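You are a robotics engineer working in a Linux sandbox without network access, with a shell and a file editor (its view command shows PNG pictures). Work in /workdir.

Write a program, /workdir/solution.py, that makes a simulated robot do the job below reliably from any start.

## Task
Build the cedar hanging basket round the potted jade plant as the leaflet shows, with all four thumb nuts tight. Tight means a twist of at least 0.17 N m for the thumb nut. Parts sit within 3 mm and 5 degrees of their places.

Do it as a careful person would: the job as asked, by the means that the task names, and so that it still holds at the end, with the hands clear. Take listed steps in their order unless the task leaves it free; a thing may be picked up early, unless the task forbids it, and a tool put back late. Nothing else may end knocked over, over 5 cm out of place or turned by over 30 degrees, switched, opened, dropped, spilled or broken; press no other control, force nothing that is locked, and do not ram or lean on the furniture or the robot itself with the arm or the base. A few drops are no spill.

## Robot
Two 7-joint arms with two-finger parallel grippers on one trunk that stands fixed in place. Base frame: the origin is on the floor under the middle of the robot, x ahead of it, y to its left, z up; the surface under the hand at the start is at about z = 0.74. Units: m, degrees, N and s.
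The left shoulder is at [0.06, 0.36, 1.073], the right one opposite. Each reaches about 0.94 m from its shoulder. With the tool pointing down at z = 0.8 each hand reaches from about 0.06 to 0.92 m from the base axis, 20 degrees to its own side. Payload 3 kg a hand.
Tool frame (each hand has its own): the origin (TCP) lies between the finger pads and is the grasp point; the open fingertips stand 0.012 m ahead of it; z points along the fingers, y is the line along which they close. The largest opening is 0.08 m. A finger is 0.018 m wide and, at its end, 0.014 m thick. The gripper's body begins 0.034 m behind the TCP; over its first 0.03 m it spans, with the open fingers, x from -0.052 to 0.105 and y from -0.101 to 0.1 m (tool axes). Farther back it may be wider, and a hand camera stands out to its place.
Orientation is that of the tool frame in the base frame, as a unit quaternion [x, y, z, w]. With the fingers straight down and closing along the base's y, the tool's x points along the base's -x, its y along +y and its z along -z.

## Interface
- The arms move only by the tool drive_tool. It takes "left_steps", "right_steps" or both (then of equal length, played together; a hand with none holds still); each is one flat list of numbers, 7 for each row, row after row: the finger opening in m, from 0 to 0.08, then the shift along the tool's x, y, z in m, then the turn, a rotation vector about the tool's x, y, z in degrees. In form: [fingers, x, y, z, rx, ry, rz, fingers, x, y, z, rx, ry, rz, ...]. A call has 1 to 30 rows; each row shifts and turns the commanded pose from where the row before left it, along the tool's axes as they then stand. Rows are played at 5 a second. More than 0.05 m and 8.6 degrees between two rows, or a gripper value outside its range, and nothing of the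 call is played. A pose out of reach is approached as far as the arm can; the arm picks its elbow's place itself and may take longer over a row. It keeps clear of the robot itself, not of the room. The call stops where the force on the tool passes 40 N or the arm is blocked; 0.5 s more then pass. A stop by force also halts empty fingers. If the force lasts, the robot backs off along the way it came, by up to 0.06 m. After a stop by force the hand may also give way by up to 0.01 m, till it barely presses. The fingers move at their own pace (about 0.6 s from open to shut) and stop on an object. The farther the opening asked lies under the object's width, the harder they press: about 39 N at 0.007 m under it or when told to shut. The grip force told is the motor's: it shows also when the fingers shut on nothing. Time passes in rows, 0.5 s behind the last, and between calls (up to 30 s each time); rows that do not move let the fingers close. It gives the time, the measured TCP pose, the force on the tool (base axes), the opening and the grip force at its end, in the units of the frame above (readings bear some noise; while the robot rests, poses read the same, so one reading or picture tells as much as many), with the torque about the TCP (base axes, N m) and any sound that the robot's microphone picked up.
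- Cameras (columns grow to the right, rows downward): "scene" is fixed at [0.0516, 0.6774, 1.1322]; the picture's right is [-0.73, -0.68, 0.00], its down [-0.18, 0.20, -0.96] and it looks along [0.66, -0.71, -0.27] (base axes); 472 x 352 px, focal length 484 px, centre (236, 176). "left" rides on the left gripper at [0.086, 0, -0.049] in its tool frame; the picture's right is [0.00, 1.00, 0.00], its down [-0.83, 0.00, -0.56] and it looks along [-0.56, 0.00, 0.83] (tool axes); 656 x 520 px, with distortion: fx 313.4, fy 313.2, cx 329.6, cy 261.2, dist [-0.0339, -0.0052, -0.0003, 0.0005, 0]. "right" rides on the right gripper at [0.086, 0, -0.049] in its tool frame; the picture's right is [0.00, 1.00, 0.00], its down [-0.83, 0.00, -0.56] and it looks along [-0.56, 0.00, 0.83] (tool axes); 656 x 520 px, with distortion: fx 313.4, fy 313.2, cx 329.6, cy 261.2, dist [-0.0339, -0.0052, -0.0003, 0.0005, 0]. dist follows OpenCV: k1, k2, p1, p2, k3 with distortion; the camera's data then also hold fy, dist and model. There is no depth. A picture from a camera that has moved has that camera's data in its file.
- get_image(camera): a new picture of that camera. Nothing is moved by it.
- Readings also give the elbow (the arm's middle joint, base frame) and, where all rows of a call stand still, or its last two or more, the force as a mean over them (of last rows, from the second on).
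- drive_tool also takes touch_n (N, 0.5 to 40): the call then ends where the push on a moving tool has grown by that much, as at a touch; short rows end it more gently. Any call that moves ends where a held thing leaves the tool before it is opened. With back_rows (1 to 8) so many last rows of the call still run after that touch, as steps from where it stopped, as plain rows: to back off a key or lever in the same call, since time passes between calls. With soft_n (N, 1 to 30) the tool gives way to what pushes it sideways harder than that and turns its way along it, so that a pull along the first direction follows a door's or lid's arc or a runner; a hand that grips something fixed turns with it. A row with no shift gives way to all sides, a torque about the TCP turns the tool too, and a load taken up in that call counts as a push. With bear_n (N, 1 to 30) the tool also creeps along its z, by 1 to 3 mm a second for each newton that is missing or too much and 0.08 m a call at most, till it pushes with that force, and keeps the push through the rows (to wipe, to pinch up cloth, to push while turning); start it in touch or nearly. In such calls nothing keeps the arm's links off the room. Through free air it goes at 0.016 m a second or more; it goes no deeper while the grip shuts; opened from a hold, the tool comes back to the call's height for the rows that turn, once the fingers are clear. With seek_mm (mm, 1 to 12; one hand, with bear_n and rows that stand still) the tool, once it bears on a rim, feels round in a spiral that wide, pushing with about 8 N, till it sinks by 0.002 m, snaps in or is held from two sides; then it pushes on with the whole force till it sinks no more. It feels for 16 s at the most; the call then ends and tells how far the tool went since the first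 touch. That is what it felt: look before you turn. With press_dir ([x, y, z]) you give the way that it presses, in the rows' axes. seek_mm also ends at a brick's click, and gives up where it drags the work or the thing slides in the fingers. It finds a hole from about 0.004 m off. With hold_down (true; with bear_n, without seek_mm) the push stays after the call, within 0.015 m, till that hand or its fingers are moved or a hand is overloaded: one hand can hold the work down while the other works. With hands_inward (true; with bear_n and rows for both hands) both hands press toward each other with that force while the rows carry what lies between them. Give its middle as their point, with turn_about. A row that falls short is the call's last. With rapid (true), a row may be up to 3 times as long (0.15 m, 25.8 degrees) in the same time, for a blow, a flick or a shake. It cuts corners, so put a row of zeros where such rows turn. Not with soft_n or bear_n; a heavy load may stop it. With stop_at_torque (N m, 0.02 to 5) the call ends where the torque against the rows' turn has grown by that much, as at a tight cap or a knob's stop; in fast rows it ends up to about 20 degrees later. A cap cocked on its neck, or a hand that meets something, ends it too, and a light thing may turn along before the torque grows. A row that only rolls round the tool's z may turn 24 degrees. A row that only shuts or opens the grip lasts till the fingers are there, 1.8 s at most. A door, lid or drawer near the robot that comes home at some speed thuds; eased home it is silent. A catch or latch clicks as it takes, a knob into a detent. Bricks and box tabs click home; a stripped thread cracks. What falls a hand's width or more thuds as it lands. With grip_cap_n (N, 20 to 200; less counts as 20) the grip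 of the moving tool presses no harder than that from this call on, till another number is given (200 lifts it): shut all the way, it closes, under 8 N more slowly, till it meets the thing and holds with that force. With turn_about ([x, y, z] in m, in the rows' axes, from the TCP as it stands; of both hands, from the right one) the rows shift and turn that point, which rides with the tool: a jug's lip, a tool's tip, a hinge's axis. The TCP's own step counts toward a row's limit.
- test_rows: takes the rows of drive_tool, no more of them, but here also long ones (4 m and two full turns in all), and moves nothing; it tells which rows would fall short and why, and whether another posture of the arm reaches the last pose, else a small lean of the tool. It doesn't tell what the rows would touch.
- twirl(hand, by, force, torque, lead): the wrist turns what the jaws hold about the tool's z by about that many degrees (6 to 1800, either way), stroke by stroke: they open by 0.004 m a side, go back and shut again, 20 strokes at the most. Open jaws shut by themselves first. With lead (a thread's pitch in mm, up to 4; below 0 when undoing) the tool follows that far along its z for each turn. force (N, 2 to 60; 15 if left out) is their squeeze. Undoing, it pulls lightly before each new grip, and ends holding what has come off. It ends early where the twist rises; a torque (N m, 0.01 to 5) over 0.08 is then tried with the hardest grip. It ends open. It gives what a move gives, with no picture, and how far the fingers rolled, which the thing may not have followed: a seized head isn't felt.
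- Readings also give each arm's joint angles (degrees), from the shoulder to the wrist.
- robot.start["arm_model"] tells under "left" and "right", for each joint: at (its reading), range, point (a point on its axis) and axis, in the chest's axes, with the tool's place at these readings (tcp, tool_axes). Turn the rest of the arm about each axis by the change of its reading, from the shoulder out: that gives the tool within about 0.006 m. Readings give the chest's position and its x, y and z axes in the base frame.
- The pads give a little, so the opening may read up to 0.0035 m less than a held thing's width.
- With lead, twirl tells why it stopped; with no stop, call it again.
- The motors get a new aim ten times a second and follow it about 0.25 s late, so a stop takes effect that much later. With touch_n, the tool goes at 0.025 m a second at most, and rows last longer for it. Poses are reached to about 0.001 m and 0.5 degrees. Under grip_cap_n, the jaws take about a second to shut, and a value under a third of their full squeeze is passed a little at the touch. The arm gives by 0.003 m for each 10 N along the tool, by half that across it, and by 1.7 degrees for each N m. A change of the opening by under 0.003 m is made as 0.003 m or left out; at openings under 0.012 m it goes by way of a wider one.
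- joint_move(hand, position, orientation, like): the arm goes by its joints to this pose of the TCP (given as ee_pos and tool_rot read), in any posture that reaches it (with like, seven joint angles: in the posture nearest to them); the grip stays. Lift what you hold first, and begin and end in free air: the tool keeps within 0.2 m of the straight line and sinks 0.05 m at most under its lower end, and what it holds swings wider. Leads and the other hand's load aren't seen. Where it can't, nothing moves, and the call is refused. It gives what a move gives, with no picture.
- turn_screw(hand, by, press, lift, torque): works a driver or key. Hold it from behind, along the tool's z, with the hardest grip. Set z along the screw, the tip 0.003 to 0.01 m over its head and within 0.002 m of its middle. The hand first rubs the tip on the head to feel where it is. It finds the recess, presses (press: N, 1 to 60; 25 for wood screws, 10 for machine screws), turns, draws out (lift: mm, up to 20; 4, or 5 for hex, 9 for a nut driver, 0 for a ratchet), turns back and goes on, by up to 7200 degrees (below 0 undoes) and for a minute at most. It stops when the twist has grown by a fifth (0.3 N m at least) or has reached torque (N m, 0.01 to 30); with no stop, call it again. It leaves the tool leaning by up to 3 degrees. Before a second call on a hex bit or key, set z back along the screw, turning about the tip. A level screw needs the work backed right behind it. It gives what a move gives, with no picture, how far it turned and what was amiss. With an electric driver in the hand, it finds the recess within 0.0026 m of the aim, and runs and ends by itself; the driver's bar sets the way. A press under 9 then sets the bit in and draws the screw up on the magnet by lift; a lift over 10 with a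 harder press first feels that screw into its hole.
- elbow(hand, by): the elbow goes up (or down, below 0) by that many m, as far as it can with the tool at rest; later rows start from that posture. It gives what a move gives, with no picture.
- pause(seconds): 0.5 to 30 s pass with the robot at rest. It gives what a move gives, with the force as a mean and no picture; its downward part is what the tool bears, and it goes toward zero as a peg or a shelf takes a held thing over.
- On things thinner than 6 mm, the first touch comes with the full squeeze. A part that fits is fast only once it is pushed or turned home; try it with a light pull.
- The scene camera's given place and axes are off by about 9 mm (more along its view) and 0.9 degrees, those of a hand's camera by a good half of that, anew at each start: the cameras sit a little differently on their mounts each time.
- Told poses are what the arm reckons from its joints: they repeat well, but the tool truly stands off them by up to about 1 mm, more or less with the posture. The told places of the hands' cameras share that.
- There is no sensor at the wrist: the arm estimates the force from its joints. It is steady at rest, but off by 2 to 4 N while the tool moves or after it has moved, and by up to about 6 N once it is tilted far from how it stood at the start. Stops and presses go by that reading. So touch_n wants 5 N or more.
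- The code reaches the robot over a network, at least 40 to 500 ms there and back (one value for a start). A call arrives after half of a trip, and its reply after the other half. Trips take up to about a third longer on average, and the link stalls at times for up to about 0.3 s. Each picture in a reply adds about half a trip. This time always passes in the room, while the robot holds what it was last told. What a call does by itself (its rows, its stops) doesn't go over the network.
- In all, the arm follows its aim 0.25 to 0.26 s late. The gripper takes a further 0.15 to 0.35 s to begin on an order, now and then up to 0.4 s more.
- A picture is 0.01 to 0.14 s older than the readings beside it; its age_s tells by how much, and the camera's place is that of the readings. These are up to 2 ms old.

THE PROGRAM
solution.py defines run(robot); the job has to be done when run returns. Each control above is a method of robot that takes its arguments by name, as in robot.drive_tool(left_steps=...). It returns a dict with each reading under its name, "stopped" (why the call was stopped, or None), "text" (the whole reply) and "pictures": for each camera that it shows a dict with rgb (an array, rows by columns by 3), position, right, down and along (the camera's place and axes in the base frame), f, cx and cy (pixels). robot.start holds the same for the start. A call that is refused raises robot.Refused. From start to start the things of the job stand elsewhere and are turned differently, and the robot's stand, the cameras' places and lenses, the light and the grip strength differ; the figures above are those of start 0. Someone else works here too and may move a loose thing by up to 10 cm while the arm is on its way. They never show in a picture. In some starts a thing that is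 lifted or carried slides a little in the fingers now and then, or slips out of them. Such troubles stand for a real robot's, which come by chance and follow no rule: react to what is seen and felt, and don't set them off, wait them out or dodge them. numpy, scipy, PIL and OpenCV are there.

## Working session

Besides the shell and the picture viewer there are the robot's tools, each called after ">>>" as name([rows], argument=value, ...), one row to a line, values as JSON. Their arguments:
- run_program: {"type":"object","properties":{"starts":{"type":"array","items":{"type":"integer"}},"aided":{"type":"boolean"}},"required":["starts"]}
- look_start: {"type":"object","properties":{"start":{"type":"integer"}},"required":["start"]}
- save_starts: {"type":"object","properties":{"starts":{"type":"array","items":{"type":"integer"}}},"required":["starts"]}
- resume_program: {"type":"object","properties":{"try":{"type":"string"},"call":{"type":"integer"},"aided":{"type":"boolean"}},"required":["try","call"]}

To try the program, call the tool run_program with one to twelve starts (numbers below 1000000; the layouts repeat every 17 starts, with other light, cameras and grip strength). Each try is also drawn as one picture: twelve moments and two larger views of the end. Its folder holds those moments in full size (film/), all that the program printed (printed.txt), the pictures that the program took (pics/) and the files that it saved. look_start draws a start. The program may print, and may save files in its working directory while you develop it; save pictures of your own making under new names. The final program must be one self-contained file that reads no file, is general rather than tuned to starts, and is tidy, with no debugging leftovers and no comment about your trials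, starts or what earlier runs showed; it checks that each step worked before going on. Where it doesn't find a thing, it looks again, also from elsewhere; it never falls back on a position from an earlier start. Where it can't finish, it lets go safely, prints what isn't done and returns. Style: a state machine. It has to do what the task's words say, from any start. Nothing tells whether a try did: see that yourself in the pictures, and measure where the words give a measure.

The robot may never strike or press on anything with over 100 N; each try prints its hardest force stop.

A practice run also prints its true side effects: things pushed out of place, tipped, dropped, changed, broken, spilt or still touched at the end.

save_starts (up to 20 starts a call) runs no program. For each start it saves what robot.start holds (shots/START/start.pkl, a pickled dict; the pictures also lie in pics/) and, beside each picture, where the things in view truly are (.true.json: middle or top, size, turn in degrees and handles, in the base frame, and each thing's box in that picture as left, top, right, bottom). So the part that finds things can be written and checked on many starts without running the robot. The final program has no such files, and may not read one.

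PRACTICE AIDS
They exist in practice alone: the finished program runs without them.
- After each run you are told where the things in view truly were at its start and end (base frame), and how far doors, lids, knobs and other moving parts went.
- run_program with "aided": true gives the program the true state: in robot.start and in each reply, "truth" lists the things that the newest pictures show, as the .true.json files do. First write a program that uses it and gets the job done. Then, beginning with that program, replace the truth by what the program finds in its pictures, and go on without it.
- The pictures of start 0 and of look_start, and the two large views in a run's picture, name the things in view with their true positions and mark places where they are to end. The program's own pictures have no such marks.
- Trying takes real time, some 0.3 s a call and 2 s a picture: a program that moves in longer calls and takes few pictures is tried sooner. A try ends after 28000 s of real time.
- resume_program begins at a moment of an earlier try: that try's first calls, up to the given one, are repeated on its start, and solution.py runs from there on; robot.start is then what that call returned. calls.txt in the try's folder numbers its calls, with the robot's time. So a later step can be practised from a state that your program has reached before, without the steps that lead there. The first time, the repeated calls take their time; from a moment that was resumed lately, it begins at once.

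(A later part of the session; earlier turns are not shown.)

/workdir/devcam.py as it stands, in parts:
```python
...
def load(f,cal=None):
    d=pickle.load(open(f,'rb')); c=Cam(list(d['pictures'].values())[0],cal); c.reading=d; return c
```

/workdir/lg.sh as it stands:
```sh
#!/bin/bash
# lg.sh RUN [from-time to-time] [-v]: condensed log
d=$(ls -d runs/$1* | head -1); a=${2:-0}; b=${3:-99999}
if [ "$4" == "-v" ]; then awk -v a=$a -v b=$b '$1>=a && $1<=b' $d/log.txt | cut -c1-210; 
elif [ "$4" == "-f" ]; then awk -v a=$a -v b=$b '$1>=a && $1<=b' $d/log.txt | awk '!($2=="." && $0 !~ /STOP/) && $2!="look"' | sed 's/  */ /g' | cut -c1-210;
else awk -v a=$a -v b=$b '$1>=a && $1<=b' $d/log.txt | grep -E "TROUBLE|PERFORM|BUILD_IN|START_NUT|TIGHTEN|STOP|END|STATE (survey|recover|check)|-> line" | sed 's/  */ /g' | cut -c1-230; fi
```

```bash
cd /workdir; ./lg.sh 022 615 830 -v | sed 's/  */ /g' | sed 's/q \[[^]]*\]//' | cut -c1-150
```

```text
 615.0 . 386 r [ 0.4981 -0.0815 1.1271] yaw 57.8 tilt 0.2 F [-1.7 0.4 -1.1] Tz -0.14 w 0.0296  el 0.01 
 615.0 look 6 right
 615.0 fit floor [6] 0.81/226 by [-0. -0.1 0.4] [0. 0. 0.] ERR [ 0.1 -0.8 2.1] yaw -0.5 tilt 0.0/0
 615.0 fit floor [6] 0.83/230 by [ 0. -0. 0.2] [ 0. 0. -0.] ERR [ 0.1 -0.8 2.3] yaw -0.5 tilt 0.0/0
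 615.0 fit hanger [6] 0.68/298 by [-0.1 -0.2 -2.6] [ 0.1 -0.2 0.1] ERR [ 0.9 0.1 -1. ] yaw -0.2 tilt 0.2/0
 615.0 fit hanger [6] 0.68/296 by [-0. 0. -0.3] [-0.1 0.1 -0. ] ERR [ 1. 0.3 -1.3] yaw -0.2 tilt 0.1/0
 615.0 STATE hanger call 387
 615.0 STATE nuts call 387
 615.0 START_NUT right BUILD nut [ 0.6298 -0.3301 0.7486] yaw -0 -> [ 0.5237 -0.1913 0.8448] yaw 5 open 0.035
 618.8 . 388 r [ 0.6301 -0.3298 0.9673] yaw 79.5 tilt 9.8 F [-1.5 0.3 -1.3] Tz -0.10 w 0.0348  el 0.01 
 620.7 . 389 r [ 0.6295 -0.3302 0.8182] yaw 80.2 tilt 9.9 F [-0.5 1.8 -1.8] Tz -0.12 w 0.0348  el 0.02 
 620.7 look 7 right
 620.7 fit nut [7] 0.96/80 by [-0. -0.1 1. ] [0. 0. 0.] ERR [ 0.7 -0.1 1.6] yaw -18.2 tilt 0.0/0
 620.7 fit nut [7] 0.96/80 by [-0. -0.3 0.3] [0. 0. 0.] ERR [ 0.7 -0.4 1.9] yaw -18.2 tilt 0.0/0
 624.8 . 391 r [ 0.6292 -0.3305 0.7586] yaw 79.6 tilt 10.2 F [ 0. 1.5 -0.7] Tz 0.03 w 0.0348  el 0.03 
 624.8 look 8 right
 624.8 fit nut [8] 0.83/71 by [ 0.2 0.1 -1. ] [0. 0. 0.] ERR [ 0.9 -0.2 0.9] yaw -18.2 tilt 0.0/0
 624.8 fit nut [7, 8] 0.90/151 by [ 0.1 0.9 -0.3] [0. 0. 0.] ERR [1. 0.6 0.6] yaw -18.2 tilt 0.0/0
 626.3 . 393 r [ 0.6292 -0.3305 0.7587] yaw 79.6 tilt 10.2 F [-0.1 1.5 -0.5] Tz 0.03 w 0.0241  el 0.03 
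 628.5 . 394 r [ 0.6291 -0.3305 0.7781] yaw 79.6 tilt 10.2 F [ 0.2 1. -2.9] Tz -0.05 w 0.0241  el 0.03 
 628.5 LINE_UP 
 631.5 . 395 r [ 0.489 -0.1894 0.8815] yaw 84.9 tilt 9.9 F [-1.3 -0.3 -2.9] Tz -0.06 w 0.0241  el 0.01 
 631.5 look 9 right
 631.5 fit nut held 0.74/35 by [-0.2 -0.4 0.1] [-0.3 0. -0. ] ERR [0.9 0.4 0.6] yaw -18.0 tilt 0.5/1
 631.5 fit floor [9] 0.71/152 by [ 0.4 0.2 -1.1] [ 0. 0. -0.1] ERR [ 0.5 -0.7 1.2] yaw -0.5 tilt 0.0/0
 631.5 fit floor [9] 0.70/152 by [ 0. 0. -0.1] [0. 0. 0.] ERR [ 0.5 -0.6 1.2] yaw -0.5 tilt 0.0/0
 633.7 . 397 r [ 0.5241 -0.1912 0.8694] yaw 84.9 tilt 9.9 F [-0.2 -0.1 -1.7] Tz 0.09 w 0.0241  el 0.01 
 633.7 look 10 right
 633.7 fit nut held 0.83/35 by [-0.1 -0.2 0.1] [ 0.4 -0. 0. ] ERR [-0.1 -0.6 0.6] yaw -18.0 tilt 0.1/1
 633.7 fit floor [10] 0.60/142 by [ 0.9 -2. 0.1] [ 0. 0. -0.6] ERR [ 1.4 -2.6 1.3] yaw -1.1 tilt 0.0/0
 633.7 fit floor [9, 10] 0.64/296 by [-0.9 2.1 -0.2] [0. 0. 0.6] ERR [ 0.5 -0.6 1. ] yaw -0.5 tilt 0.0/0
 633.7 -> line_up [-0.01 -0.23 0. ]
 636.5 . 399 r [ 0.5242 -0.192 0.8591] yaw 85.0 tilt 9.9 F [-1.5 1.6 1.5] Tz 0.08 w 0.0241  el 0.01 
 636.5 look 11 right
 636.5 fit nut held 0.91/35 by [-0. -0. 0.] [ 0.5 -0. 0. ] ERR [-0. -0.4 0.3] yaw -18.0 tilt 0.4/0
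 636.5 TIGHTEN right 38..133
 640.2 . 401 r [ 0.5239 -0.1917 0.8584] yaw 132.7 tilt 9.9 F [-1.2 1.6 0.2] Tz -0.11 w 0.0238  el 0.00 
 644.6 . 402 r [ 0.524 -0.1918 0.8581] yaw 37.5 tilt 10.0 F [ 0.2 0.5 -0.5] Tz -0.10 w 0.0235  el 0.02 
 649.2 . 403 r [ 0.5245 -0.1917 0.8582] yaw 132.5 tilt 10.0 F [-1.3 0.1 -2. ] Tz -0.13 w 0.0241  el 0.00 
 653.1 . 404 r [ 0.5242 -0.1916 0.8579] yaw 37.5 tilt 9.9 F [-0.9 0.5 -0.7] Tz -0.08 w 0.0241  el 0.02 
 658.5 . 405 r [ 0.5243 -0.1921 0.8596] yaw 132.7 tilt 9.8 F [ 1.7 -0.1 -0.2] Tz -0.10 w 0.0241  el 0.00 
 661.7 . 406 r [ 0.5235 -0.1923 0.8595] yaw 37.6 tilt 9.8 F [ 0.3 -0.3 1.6] Tz -0.08 w 0.0241  el 0.02 
 666.3 . 407 r [ 0.5237 -0.1916 0.8584] yaw 132.6 tilt 10.1 F [-1.2 -0.4 -1.4] Tz -0.01 w 0.0241  el 0.00 
 669.5 . 408 r [ 0.5238 -0.192 0.8581] yaw 37.7 tilt 10.0 F [ 0.1 -0.5 -0.2] Tz -0.14 w 0.0241  el 0.02 
 673.9 . 409 r [ 0.5239 -0.1921 0.8586] yaw 132.4 tilt 10.2 F [-0.7 0.5 -0.9] Tz 0.00 w 0.0238  el 0.00 
 677.1 . 410 r [ 0.5239 -0.1921 0.8583] yaw 37.4 tilt 10.0 F [-0.4 0.7 -1.4] Tz -0.08 w 0.0238  el 0.02 
 681.6 . 411 r [ 0.5236 -0.1921 0.8581] yaw 132.8 tilt 9.9 F [-0.9 -0.6 -2.7] Tz -0.20 w 0.0235  el -0.00 
 686.8 . 412 r [ 0.5236 -0.192 0.8578] yaw 37.5 tilt 10.1 F [-0.4 0.9 -0.1] Tz -0.08 w 0.0235  el 0.02 
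 691.0 . 413 r [ 0.5241 -0.1922 0.8578] yaw 132.4 tilt 10.0 F [ 0.3 -0.1 -1.4] Tz 0.00 w 0.0238  el -0.00 
 694.9 . 414 r [ 0.5236 -0.1922 0.8579] yaw 37.5 tilt 9.9 F [-0.1 0.3 -3.1] Tz -0.05 w 0.0235  el 0.02 
 700.2 . 415 r [ 0.524 -0.1917 0.8597] yaw 132.6 tilt 10.1 F [-0.5 -0.4 1.8] Tz -0.12 w 0.0238  el -0.00 
 703.4 . 416 r [ 0.5245 -0.1919 0.8594] yaw 37.3 tilt 10.0 F [2.3 0.8 1.4] Tz -0.09 w 0.0238  el 0.02 
 707.7 . 417 r [ 0.5242 -0.1917 0.8582] yaw 132.7 tilt 9.8 F [-2.3 0.3 -2.4] Tz -0.07 w 0.0241  el -0.00 
 711.2 . 418 r [ 0.524 -0.1918 0.8579] yaw 37.5 tilt 9.9 F [-0.4 0.8 -0.7] Tz -0.03 w 0.0241  el 0.02 
 715.6 . 419 r [ 0.5243 -0.1924 0.8578] yaw 132.4 tilt 9.8 F [-1.1 0. -1. ] Tz -0.05 w 0.0241  el -0.00 
 719.5 . 420 r [ 0.5239 -0.1922 0.8577] yaw 37.6 tilt 9.8 F [-1.1 1.8 -4.2] Tz -0.04 w 0.0241  el 0.01 
 724.6 . 421 r [ 0.5239 -0.1923 0.8593] yaw 132.3 tilt 9.9 F [-1.6 -0.4 1.7] Tz -0.09 w 0.0238  el -0.00 
 727.7 . 422 r [ 0.5241 -0.1923 0.859 ] yaw 37.3 tilt 10.0 F [-0.4 0.3 0.8] Tz -0.10 w 0.0238  el 0.01 
 732.2 . 423 r [ 0.5239 -0.1916 0.8579] yaw 132.7 tilt 10.2 F [-1.9 1.1 -1.5] Tz -0.05 w 0.0235  el -0.00 
 736.6 . 424 r [ 0.5237 -0.192 0.8576] yaw 37.3 tilt 10.0 F [-2.1 0.9 -1.1] Tz -0.12 w 0.0235  el 0.02 
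 741.8 . 425 r [ 0.524 -0.1919 0.859 ] yaw 132.5 tilt 10.0 F [-1.9 0.6 1.1] Tz -0.02 w 0.0235  el -0.00 
 745.0 . 426 r [ 0.5241 -0.1918 0.8587] yaw 37.2 tilt 10.1 F [-1. 0. 0.4] Tz -0.07 w 0.0235  el 0.02 
 749.3 . 427 r [ 0.524 -0.1916 0.8583] yaw 132.8 tilt 10.1 F [-0.5 1.3 -1.2] Tz 0.03 w 0.0238  el -0.00 
 752.5 . 428 r [ 0.5242 -0.1915 0.8581] yaw 37.5 tilt 10.1 F [ 0.4 0.6 -1.2] Tz -0.12 w 0.0238  el 0.02 
 756.7 . 429 r [ 0.5242 -0.1919 0.8581] yaw 132.8 tilt 9.9 F [-2.2 0.2 -1.6] Tz -0.17 w 0.0241  el -0.00 
 761.4 . 430 r [ 0.5239 -0.1918 0.8578] yaw 37.3 tilt 10.0 F [-1.4 0.8 0.3] Tz -0.09 w 0.0241  el 0.01 
 766.0 . 431 r [ 0.524 -0.1916 0.8585] yaw 132.5 tilt 9.8 F [-0.4 0.9 -0.8] Tz 0.00 w 0.0241  el -0.00 
 769.1 . 432 r [ 0.5242 -0.1916 0.8583] yaw 37.5 tilt 10.0 F [-1.8 1.3 -1.9] Tz -0.08 w 0.0241  el 0.01 
 773.8 . 433 r [ 0.5238 -0.1912 0.8581] yaw 132.8 tilt 10.0 F [-1.9 0.5 -2. ] Tz 0.01 w 0.0238  el -0.00 
 776.9 . 434 r [ 0.5244 -0.1915 0.8578] yaw 37.5 tilt 10.1 F [-0.4 1.3 -1.1] Tz -0.09 w 0.0238  el 0.01 
 781.5 . 435 r [ 0.5244 -0.1918 0.858 ] yaw 132.8 tilt 9.9 F [ 0.4 -0.2 -1.7] Tz 0.02 w 0.0235  el -0.00 
 788.9 . 436 r [ 0.5239 -0.192 0.8579] yaw 43.7 tilt 10.0 F [ 0.4 1.3 -1.1] Tz -0.17 w 0.0235  el 0.01 
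 790.0 . 437 r [ 0.5239 -0.1919 0.8579] yaw 37.5 tilt 10.0 F [-0.9 1.4 -1.4] Tz 0.00 w 0.0235  el 0.01 
 795.3 . 438 r [ 0.5235 -0.1918 0.8592] yaw 132.7 tilt 9.8 F [-1.2 0.6 -0.4] Tz -0.08 w 0.0235  el -0.01 
 803.5 . 439 r [ 0.5243 -0.1916 0.8587] yaw 43.9 tilt 10.2 F [-1.5 0.5 -1.6] Tz -0.05 w 0.0235  el 0.01 
 804.6 . 440 r [ 0.5244 -0.1917 0.8587] yaw 37.7 tilt 10.2 F [-0.5 1.1 -1. ] Tz -0.04 w 0.0235  el 0.01 
 809.2 . 441 r [ 0.5238 -0.1918 0.8587] yaw 132.7 tilt 9.7 F [-1.5 0.3 -1.5] Tz -0.05 w 0.0238  el -0.00 
 815.8 . 442 r [ 0.5242 -0.1917 0.8584] yaw 44.0 tilt 10.2 F [-0.4 0.2 -1.4] Tz -0.09 w 0.0238  el 0.01 
 816.9 . 443 r [ 0.5243 -0.1917 0.8584] yaw 38.2 tilt 10.2 F [-0.6 0.6 0. ] Tz -0.04 w 0.0238  el 0.01 
 821.5 . 444 r [ 0.5237 -0.1921 0.858 ] yaw 132.8 tilt 9.8 F [-0.5 0.4 -1.7] Tz 0.01 w 0.0241  el -0.00 
 828.8 . 445 r [ 0.5237 -0.192 0.8578] yaw 44.2 tilt 10.5 F [-0.8 2.2 -0.8] Tz -0.16 w 0.0241  el 0.01 
 829.9 . 446 r [ 0.5237 -0.192 0.8577] yaw 38.0 tilt 10.4 F [-0.3 0.3 -2.1] Tz -0.19 w 0.0241  el 0.01 
```

View /workdir/runs/022_start37/film.png

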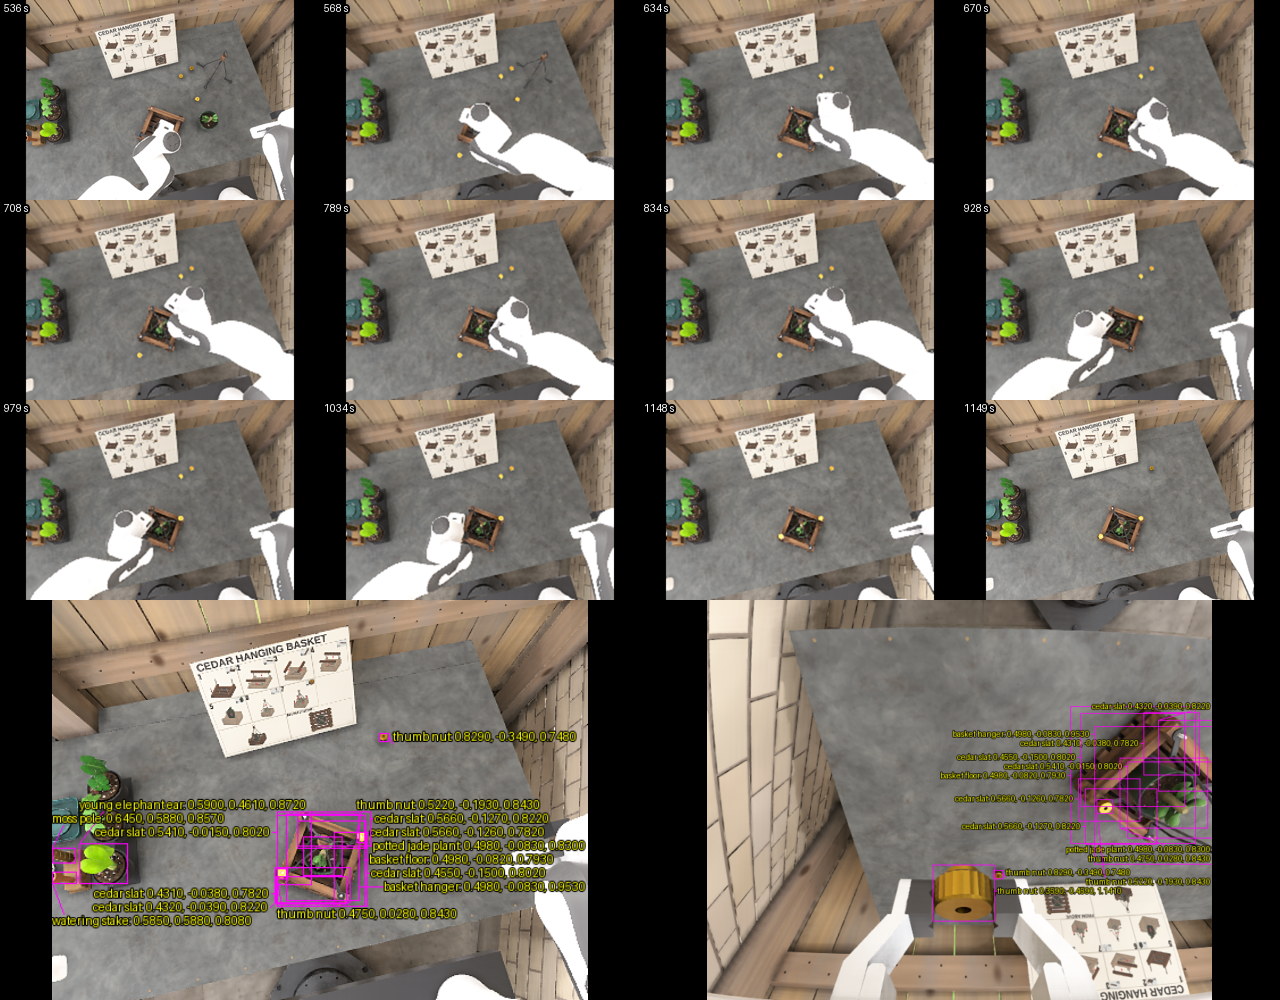

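```bash
cd /workdir; ./lg.sh 022 830 935 -v | sed 's/  */ /g' | sed 's/q \[[^]]*\]//' | cut -c1-190; echo ...; ./lg.sh 022 1075 1200 -v | sed 's/  */ /g' | sed 's/q \[[^]]*\]//' | cut -c1-190; cat runs/022*/printed.txt; ls runs/022*
```

```text
 834.5 . 447 r [ 0.5239 -0.1923 0.8588] yaw 133.0 tilt 9.3 F [-1.9 0.4 -2. ] Tz 0.07 w 0.0238  el -0.01 
 841.0 . 448 r [ 0.5238 -0.1921 0.8586] yaw 44.4 tilt 10.6 F [-0.9 0.3 -2.2] Tz -0.10 w 0.0238  el 0.01 
 842.2 . 449 r [ 0.5238 -0.192 0.8586] yaw 38.5 tilt 10.5 F [-0.2 1.7 -1.7] Tz -0.13 w 0.0238  el 0.01 
 847.3 . 450 r [ 0.5244 -0.192 0.8595] yaw 133.4 tilt 9.2 F [-3.1 0.5 0.1] Tz 0.01 w 0.0235  el -0.01 
 853.9 . 451 r [ 0.5241 -0.192 0.8593] yaw 44.6 tilt 10.9 F [0. 2.4 1.4] Tz 0.16 w 0.0235  el 0.01 
 855.0 . 452 r [ 0.5241 -0.192 0.8593] yaw 38.7 tilt 10.8 F [-0.1 1.2 1.3] Tz 0.32 w 0.0235  el 0.01 
 859.4 . 453 r [ 0.5239 -0.192 0.8578] yaw 133.6 tilt 9.2 F [-1.1 1.2 -1.7] Tz 0.04 w 0.0235  el -0.01 
 860.4 . 454 r [ 0.5241 -0.1924 0.858 ] yaw 130.4 tilt 9.1 F [-0.8 -0.9 -1.9] Tz -0.23 w 0.0235  el -0.01 STOP stopped in row 3 (right hand): the torque grew by the a
 862.4 . 455 r [ 0.5239 -0.1919 0.878 ] yaw 130.9 tilt 9.2 F [-0.8 0.4 -2. ] Tz -0.14 w 0.0354  el -0.01 
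 863.9 . 456 r [ 0.5237 -0.1922 0.918 ] yaw 130.9 tilt 9.1 F [-1.5 1.3 -0.5] Tz -0.10 w 0.0354  el -0.00 
 863.9 look 12 right
 863.9 fit nut [12] 0.58/79 by [ 0.5 -1.2 0.7] [ 1.2 0.2 -0. ] ERR [ 0.4 -0.2 1.2] yaw 60.5 tilt 1.3/0
 863.9 fit nut [12] 0.56/78 by [ 0. -0.1 0.1] [0.6 0.5 0. ] ERR [ 0.4 -0.3 1.4] yaw 60.5 tilt 1.9/0
 863.9 STATE nuts call 457
 863.9 START_NUT left BUILD nut [0.3895 0.0606 0.7475] yaw -0 -> [0.4751 0.0299 0.8435] yaw -23 open 0.035
 869.0 . 458 r [ 0.3592 -0.4598 1.1494] yaw -0.2 tilt 0.1 F [-0.9 1.2 -2.3] Tz -0.11 w 0.0354  el 0.04 
 873.0 . 459 l [0.3886 0.0603 0.8161] yaw -60.2 tilt 9.8 F [ 0. 1.6 -0.4] Tz 0.15 w 0.0351  el -0.00 
 873.0 look 13 left
 873.0 fit nut [13] 0.96/78 by [ 0.8 -0.8 -0.2] [ 0. 0. -0.] ERR [ 0.2 -1.1 -0.7] yaw -21.4 tilt 0.0/0
 873.0 fit nut [13] 0.96/78 by [ 0. 0. -0.] [0. 0. 0.] ERR [ 0.2 -1.1 -0.7] yaw -21.4 tilt 0.0/0
 877.0 . 461 l [0.3913 0.0599 0.7575] yaw -60.4 tilt 10.2 F [-1.7 0.9 0.9] Tz 0.12 w 0.0351  el 0.01 
 877.0 look 14 left
 877.0 fit nut [14] 0.86/69 by [-0.2 0.6 0.8] [0. 0. 0.] ERR [ 0.1 -0.5 0.1] yaw -21.3 tilt 0.0/0
 877.0 fit nut [13, 14] 0.92/147 by [-0.1 0.1 0. ] [ 0. 0. -0.] ERR [-0. -0.4 0.1] yaw -21.3 tilt 0.0/0
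 878.5 . 463 l [0.3913 0.0599 0.7574] yaw -60.4 tilt 10.2 F [-1.7 0.9 1. ] Tz 0.10 w 0.0238  el 0.01 
 880.7 . 464 l [0.3912 0.0598 0.7767] yaw -60.4 tilt 10.2 F [-0.4 2.4 -0.6] Tz -0.10 w 0.0238  el 0.01 
 880.7 LINE_UP 
 883.5 . 465 l [0.5094 0.0334 0.8801] yaw -82.7 tilt 10.0 F [-3. 0.9 0.9] Tz 0.01 w 0.0238  el 0.00 
 883.5 look 15 left
 883.5 fit nut held 0.94/33 by [0. 0.2 0.5] [ 0.1 -0.2 0. ] ERR [-0.7 -0.1 0.2] yaw -20.7 tilt 0.2/1
 883.5 fit floor [15] 0.60/171 by [-0.7 -0.7 -0.9] [ 0. 0. -0.2] ERR [-1.2 -0.2 0.1] yaw 0.3 tilt 0.0/0
 883.5 fit floor [15] 0.59/171 by [ 0. -0.1 -0. ] [ 0. 0. -0.] ERR [-1.2 -0.3 0.1] yaw 0.3 tilt 0.0/0
 885.6 . 467 l [0.4755 0.0278 0.8673] yaw -82.7 tilt 10.0 F [-1.6 0.1 0.6] Tz 0.09 w 0.0238  el -0.00 
 885.6 look 16 left
 885.6 fit nut held 0.85/33 by [ 0.1 -0. -0. ] [ 0.1 -0.2 0. ] ERR [-0.6 0.3 0.4] yaw -20.6 tilt 0.4/1
 885.6 fit floor [16] 0.50/145 by [-1.5 2.8 0.2] [ 0. 0. -0.5] ERR [-2.7 2.6 0.3] yaw -0.2 tilt 0.0/0
 885.6 fit floor [15, 16] 0.54/318 by [ 1.5 -2.7 -0.3] [0. 0. 0.5] ERR [-1.1 -0.1 0. ] yaw 0.3 tilt 0.0/0
 887.6 . 469 l [0.4744 0.0279 0.8675] yaw -82.7 tilt 10.0 F [-2.1 1.5 1.8] Tz 0.09 w 0.0238  el 0.00 
 887.6 look 17 left
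 887.6 fit nut held 0.88/33 by [0. 0.1 0. ] [ 0. -0.2 0. ] ERR [-0.6 0.4 0.6] yaw -20.5 tilt 0.6/1
 887.6 fit floor [17] 0.52/146 by [-1.6 2.5 0.4] [ 0. 0. -0.6] ERR [-2.7 2.4 0.4] yaw -0.3 tilt 0.0/0
 887.6 fit floor [15, 17] 0.57/319 by [ 1.5 -2.6 -0.4] [0. 0. 0.5] ERR [-1.2 -0.2 0.1] yaw 0.3 tilt 0.0/0
 887.6 -> line_up [ 0.23 -0.03 0. ]
 890.4 . 471 l [0.4745 0.0277 0.858 ] yaw -82.7 tilt 10.0 F [-3.8 3.3 5.7] Tz 0.16 w 0.0235  el 0.00 
 890.4 look 18 left
 890.4 fit nut held 0.94/33 by [ 0. 0.2 -0.1] [-0.1 0.1 -0. ] ERR [-0.6 0.4 0. ] yaw -17.5 tilt 0.4/0
 890.4 TIGHTEN left -143..-23
 894.7 . 473 l [0.4744 0.0288 0.8571] yaw -22.4 tilt 10.1 F [-1.9 3.5 -0.2] Tz -0.08 w 0.0235  el -0.03 
 899.0 . 474 l [0.4743 0.0286 0.8568] yaw -142.8 tilt 10.2 F [-4.8 3.2 3.3] Tz 0.07 w 0.0235  el 0.02 
 904.3 . 475 l [0.4748 0.0283 0.857 ] yaw -22.4 tilt 10.1 F [-2.7 3. 1.8] Tz 0.01 w 0.0235  el -0.03 
 909.0 . 476 l [0.4748 0.0287 0.8568] yaw -142.8 tilt 10.2 F [-2.5 2.2 1.1] Tz 0.14 w 0.0235  el 0.02 
 915.2 . 477 l [0.4741 0.0289 0.8582] yaw -22.3 tilt 9.8 F [-6.2 3.3 6.2] Tz 0.07 w 0.0235  el -0.03 
 919.1 . 478 l [0.4747 0.0285 0.8583] yaw -142.4 tilt 10.2 F [-0.5 1.4 0.5] Tz 0.00 w 0.0235  el 0.02 
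 924.4 . 479 l [0.4742 0.029 0.8578] yaw -22.4 tilt 9.9 F [-1. -1.1 1.1] Tz 0.07 w 0.0235  el -0.02 
 928.3 . 480 l [0.4747 0.0286 0.8574] yaw -142.5 tilt 10.2 F [-1.1 3.9 0.6] Tz 0.00 w 0.0235  el 0.03 
 933.7 . 481 l [0.4747 0.0283 0.8576] yaw -22.3 tilt 10.0 F [-0.8 1.5 1.2] Tz 0.05 w 0.0235  el -0.02 
...
 1081.4 . 509 l [0.4742 0.0282 0.8577] yaw -109.8 tilt 10.3 F [-2.8 -1.7 3.5] Tz 0.02 w 0.0235  el 0.03 
 1084.3 . 510 l [0.4744 0.0286 0.8576] yaw -141.9 tilt 10.6 F [-0.9 1.1 1.4] Tz -0.04 w 0.0235  el 0.04 
 1089.8 . 511 l [0.4741 0.0291 0.8578] yaw -22.0 tilt 9.5 F [-2.1 1.6 0.2] Tz -0.07 w 0.0232  el -0.01 
 1097.9 . 512 l [0.4749 0.0289 0.8577] yaw -109.6 tilt 10.6 F [-1.8 1.1 4. ] Tz 0.07 w 0.0232  el 0.03 
 1101.3 . 513 l [0.4751 0.0286 0.8576] yaw -141.6 tilt 11.0 F [-0.5 -1. 1.1] Tz -0.04 w 0.0232  el 0.04 
 1106.8 . 514 l [0.4744 0.0285 0.8582] yaw -21.7 tilt 9.6 F [-3.5 2.4 0.7] Tz -0.16 w 0.0232  el -0.01 
 1108.1 . 515 l [0.4744 0.0285 0.8582] yaw -28.2 tilt 9.5 F [-0.6 -0.9 1.5] Tz -0.12 w 0.0232  el -0.01 STOP stopped in row 3 (left hand): the torque grew by the amount asked
 1110.1 . 516 l [0.4742 0.0287 0.8782] yaw -27.7 tilt 9.6 F [-1.2 2.8 0.6] Tz -0.15 w 0.0354  el -0.01 
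 1111.6 . 517 l [0.474 0.0287 0.9184] yaw -27.7 tilt 9.5 F [-1.7 0. 0.3] Tz -0.09 w 0.0354  el -0.00 
 1111.6 look 19 left
 1111.6 fit nut [19] 0.90/78 by [ 0.5 -1.4 -0.6] [-0.5 -1. -0. ] ERR [ 0.3 -0. -1. ] yaw 70.2 tilt 1.2/0
 1111.6 fit nut [19] 0.91/78 by [ 0.2 -0.1 -0.2] [-0.3 -0.5 -0. ] ERR [ 0.5 -0.1 -1.3] yaw 70.2 tilt 1.8/0
 1111.6 STATE nuts call 518
 1111.6 START_NUT right BUILD nut [ 0.7915 -0.2714 0.7487] yaw -0 -> [ 0.3883 -0.1052 0.8426] yaw -3 open 0.035
 1115.8 . 519 l [0.3601 0.4601 1.1494] yaw -0.2 tilt 0.1 F [-0.7 0.8 -0.8] Tz -0.05 w 0.0354  el 0.13 
 1117.0 . 520 l [0.3603 0.4599 1.1494] yaw -0.3 tilt 0.1 F [-2.6 0. 1.3] Tz 0.06 w 0.0354  el 0.06 
 1121.3 . 521 r [ 0.7911 -0.2709 0.8175] yaw 19.8 tilt 10.2 F [-1.5 2.2 -1.9] Tz -0.14 w 0.0354  el -0.05 
 1122.4 . 522 r [ 0.7913 -0.2713 0.8178] yaw 19.8 tilt 10.3 F [-0.8 0.8 -2.8] Tz -0.06 w 0.0354  el -0.02 
 1122.4 look 20 right
 1122.4 fit nut [20] 0.99/79 by [ 0.3 0.8 -0.1] [ 0. 0. -0.] ERR [0.8 0.5 0.6] yaw -84.0 tilt 0.0/0
 1122.4 fit nut [20] 0.99/79 by [ 0. 0. -0.] [ 0. 0. -0.] ERR [0.8 0.5 0.6] yaw -84.0 tilt 0.0/0
 1126.5 . 524 r [ 0.7921 -0.2712 0.758 ] yaw 20.3 tilt 10.1 F [-1.9 2.3 -1.6] Tz 0.01 w 0.0354  el -0.02 
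 1126.5 look 21 right
 1126.5 fit nut [21] 1.00/71 by [-0.3 -0.5 0.2] [ 0. 0. -0.] ERR [ 0.5 -0. 0.7] yaw -84.0 tilt 0.0/0
 1126.5 fit nut [20, 21] 0.99/150 by [ 0.3 0.2 -0.1] [ 0. 0. -0.] ERR [0.8 0.2 0.6] yaw -84.0 tilt 0.0/0
 1128.0 . 526 r [ 0.7921 -0.2712 0.7578] yaw 20.3 tilt 9.7 F [-0.9 1.5 -2.1] Tz 0.05 w 0.0241  el -0.02 
 1130.1 . 527 r [ 0.7919 -0.271 0.7779] yaw 20.2 tilt 9.7 F [-1.8 1.5 -2.7] Tz -0.13 w 0.0241  el -0.02 
 1130.1 LINE_UP 
 1135.9 . 528 r [ 0.3776 -0.0705 1.1063] yaw 17.4 tilt 10.0 F [-1.3 2.3 -1.6] Tz -0.08 w 0.0241  el 0.08 
 1137.1 . 529 r [ 0.3777 -0.0706 1.1061] yaw 17.4 tilt 10.0 F [-1.4 2.3 -2.1] Tz -0.08 w 0.0241  el 0.04 
 1139.4 . 530 r [ 0.3779 -0.0717 0.8786] yaw 17.3 tilt 10.0 F [-1.9 1.4 -2.3] Tz -0.01 w 0.0241  el -0.00 
 1139.4 look 22 right
 1139.4 fit nut held 0.83/35 by [-0.1 0.2 0.2] [ 0. -0.4 -0. ] ERR [0.6 0.5 0.4] yaw -83.7 tilt 0.3/0
 1139.4 fit floor [22] 0.51/146 by [-5.6 0.2 3.9] [0. 0. 0.3] ERR [-4.7 1. 4. ] yaw 0.6 tilt 0.0/0
 1139.4 fit floor [22] 0.50/146 by [-1. -0.1 1. ] [ 0. 0. -0.1] ERR [-5.7 0.9 5. ] yaw 0.5 tilt 0.0/0
 1141.5 . 532 r [ 0.3822 -0.1057 0.873 ] yaw 17.0 tilt 10.0 F [-1.9 1.3 -2.1] Tz -0.05 w 0.0241  el -0.00 
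 1141.5 look 23 right
 1141.5 fit nut held 0.91/35 by [-0.2 0. 0.1] [ 0. -0.1 -0. ] ERR [0.8 0.5 0.9] yaw -84.0 tilt 0.5/1
 1141.5 fit floor [23] 0.41/140 by [-0.3 -2.7 0.8] [ 0. 0. -0.3] ERR [-6. -1.8 5.7] yaw 0.2 tilt 0.0/0
 1141.5 fit floor [22, 23] 0.39/282 by [ 2.3 1.8 -2. ] [0. 0. 0.3] ERR [-3.7 -0. 3.7] yaw 0.4 tilt 0.0/0
 1143.5 . 534 r [ 0.3843 -0.1063 0.8715] yaw 17.0 tilt 10.1 F [-2. 1.7 -0.8] Tz -0.05 w 0.0241  el -0.00 
 1143.5 look 24 right
 1143.5 fit nut held 0.89/35 by [-0.1 -0. 0. ] [-0. 0. -0.] ERR [ 0.8 -0.1 0.4] yaw -84.0 tilt 0.5/1
 1143.5 fit floor [24] 0.35/141 by [-1.5 -1.6 1.4] [ 0. 0. -0.2] ERR [-5.2 -1.6 5.1] yaw 0.3 tilt 0.0/0
 1143.5 TROUBLE the floor is not where it should be | nuts:1899 start_nut:1744 line_up:1676 locate:1547
 1143.5 STATE stop call 535
 1147.7 . 536 r [ 0.36 -0.4597 1.1502] yaw 0.3 tilt 0.0 F [-1.2 1.4 -2.5] Tz -0.20 w 0.0241  el -0.08 
 1148.8 . 537 r [ 0.3601 -0.4595 1.1501] yaw 0.3 tilt 0.0 F [-1.6 1. -2.4] Tz -0.19 w 0.0241  el -0.04 
 1148.8 END cpu 6
Trouble (put the nuts on and tighten them): the floor is not where it should be
calls.txt
film
film.png
log.txt
pics
printed.txt
s0369.pkl
s0387.pkl
s0457.pkl
s0518.pkl
solution.py
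v001.pkl
v002.pkl
v003.pkl
v004.pkl
v005.pkl
v006.pkl
v007.pkl
v008.pkl
v009.pkl
v010.pkl
v011.pkl
v012.pkl
v013.pkl
v014.pkl
v015.pkl
v016.pkl
v017.pkl
v018.pkl
v019.pkl
v020.pkl
v021.pkl
v022.pkl
v023.pkl
v024.pkl
```

```bash
cd /workdir; cat ov.py; python3 ov.py 022 floor 9 10 22 23; python3 - <<'E'
import pickle
d=pickle.load(open('/workdir/runs/022_start37/v022.pkl','rb'))
for t in d['truth']:
    if 'nut' in t['name'] or 'floor' in t['name']: print(t)
E
```

```text
# ov.py RUN shape n...: overlays of the world's thing (nearest to the view) on views
from dev import *
d=glob.glob("/workdir/runs/%s*"%sys.argv[1])[0]; ims=[]
for v in load_run(d,[int(i) for i in sys.argv[3:]],False):
    t=min([t for t in v.world if t.shape.name==sys.argv[2]],key=lambda t:np.linalg.norm(t.middle-v.tool.p))
    ims.append(overlay(t,v,v.world,int(os.environ.get("S",600))))
mont(ims,min(len(ims),int(os.environ.get("C",2))),"/workdir/v/m.png")
{'name': 'basket floor', 'centre': [0.498, -0.082, 0.793], 'size': [0.2, 0.2, 0.107], 'yaw': -123.0, 'tilt': 0, 'foot_top_z': [0.74, 0.847]}
{'name': 'thumb nut', 'centre': [0.475, 0.028, 0.843], 'size': [0.025, 0.025, 0.016], 'yaw': -13.0, 'tilt': 0, 'foot_top_z': [0.835, 0.851]}
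{'name': 'thumb nut', 'centre': [0.377, -0.072, 0.869], 'size': [0.025, 0.025, 0.016], 'yaw': -99.0, 'tilt': 0, 'foot_top_z': [0.861, 0.877]}
{'name': 'thumb nut', 'centre': [0.829, -0.349, 0.748], 'size': [0.025, 0.025, 0.016], 'yaw': 143.0, 'tilt': 0, 'foot_top_z': [0.74, 0.756]}
{'name': 'thumb nut', 'centre': [0.522, -0.193, 0.843], 'size': [0.025, 0.025, 0.016], 'yaw': -3.0, 'tilt': 0, 'foot_top_z': [0.835, 0.851]}
```

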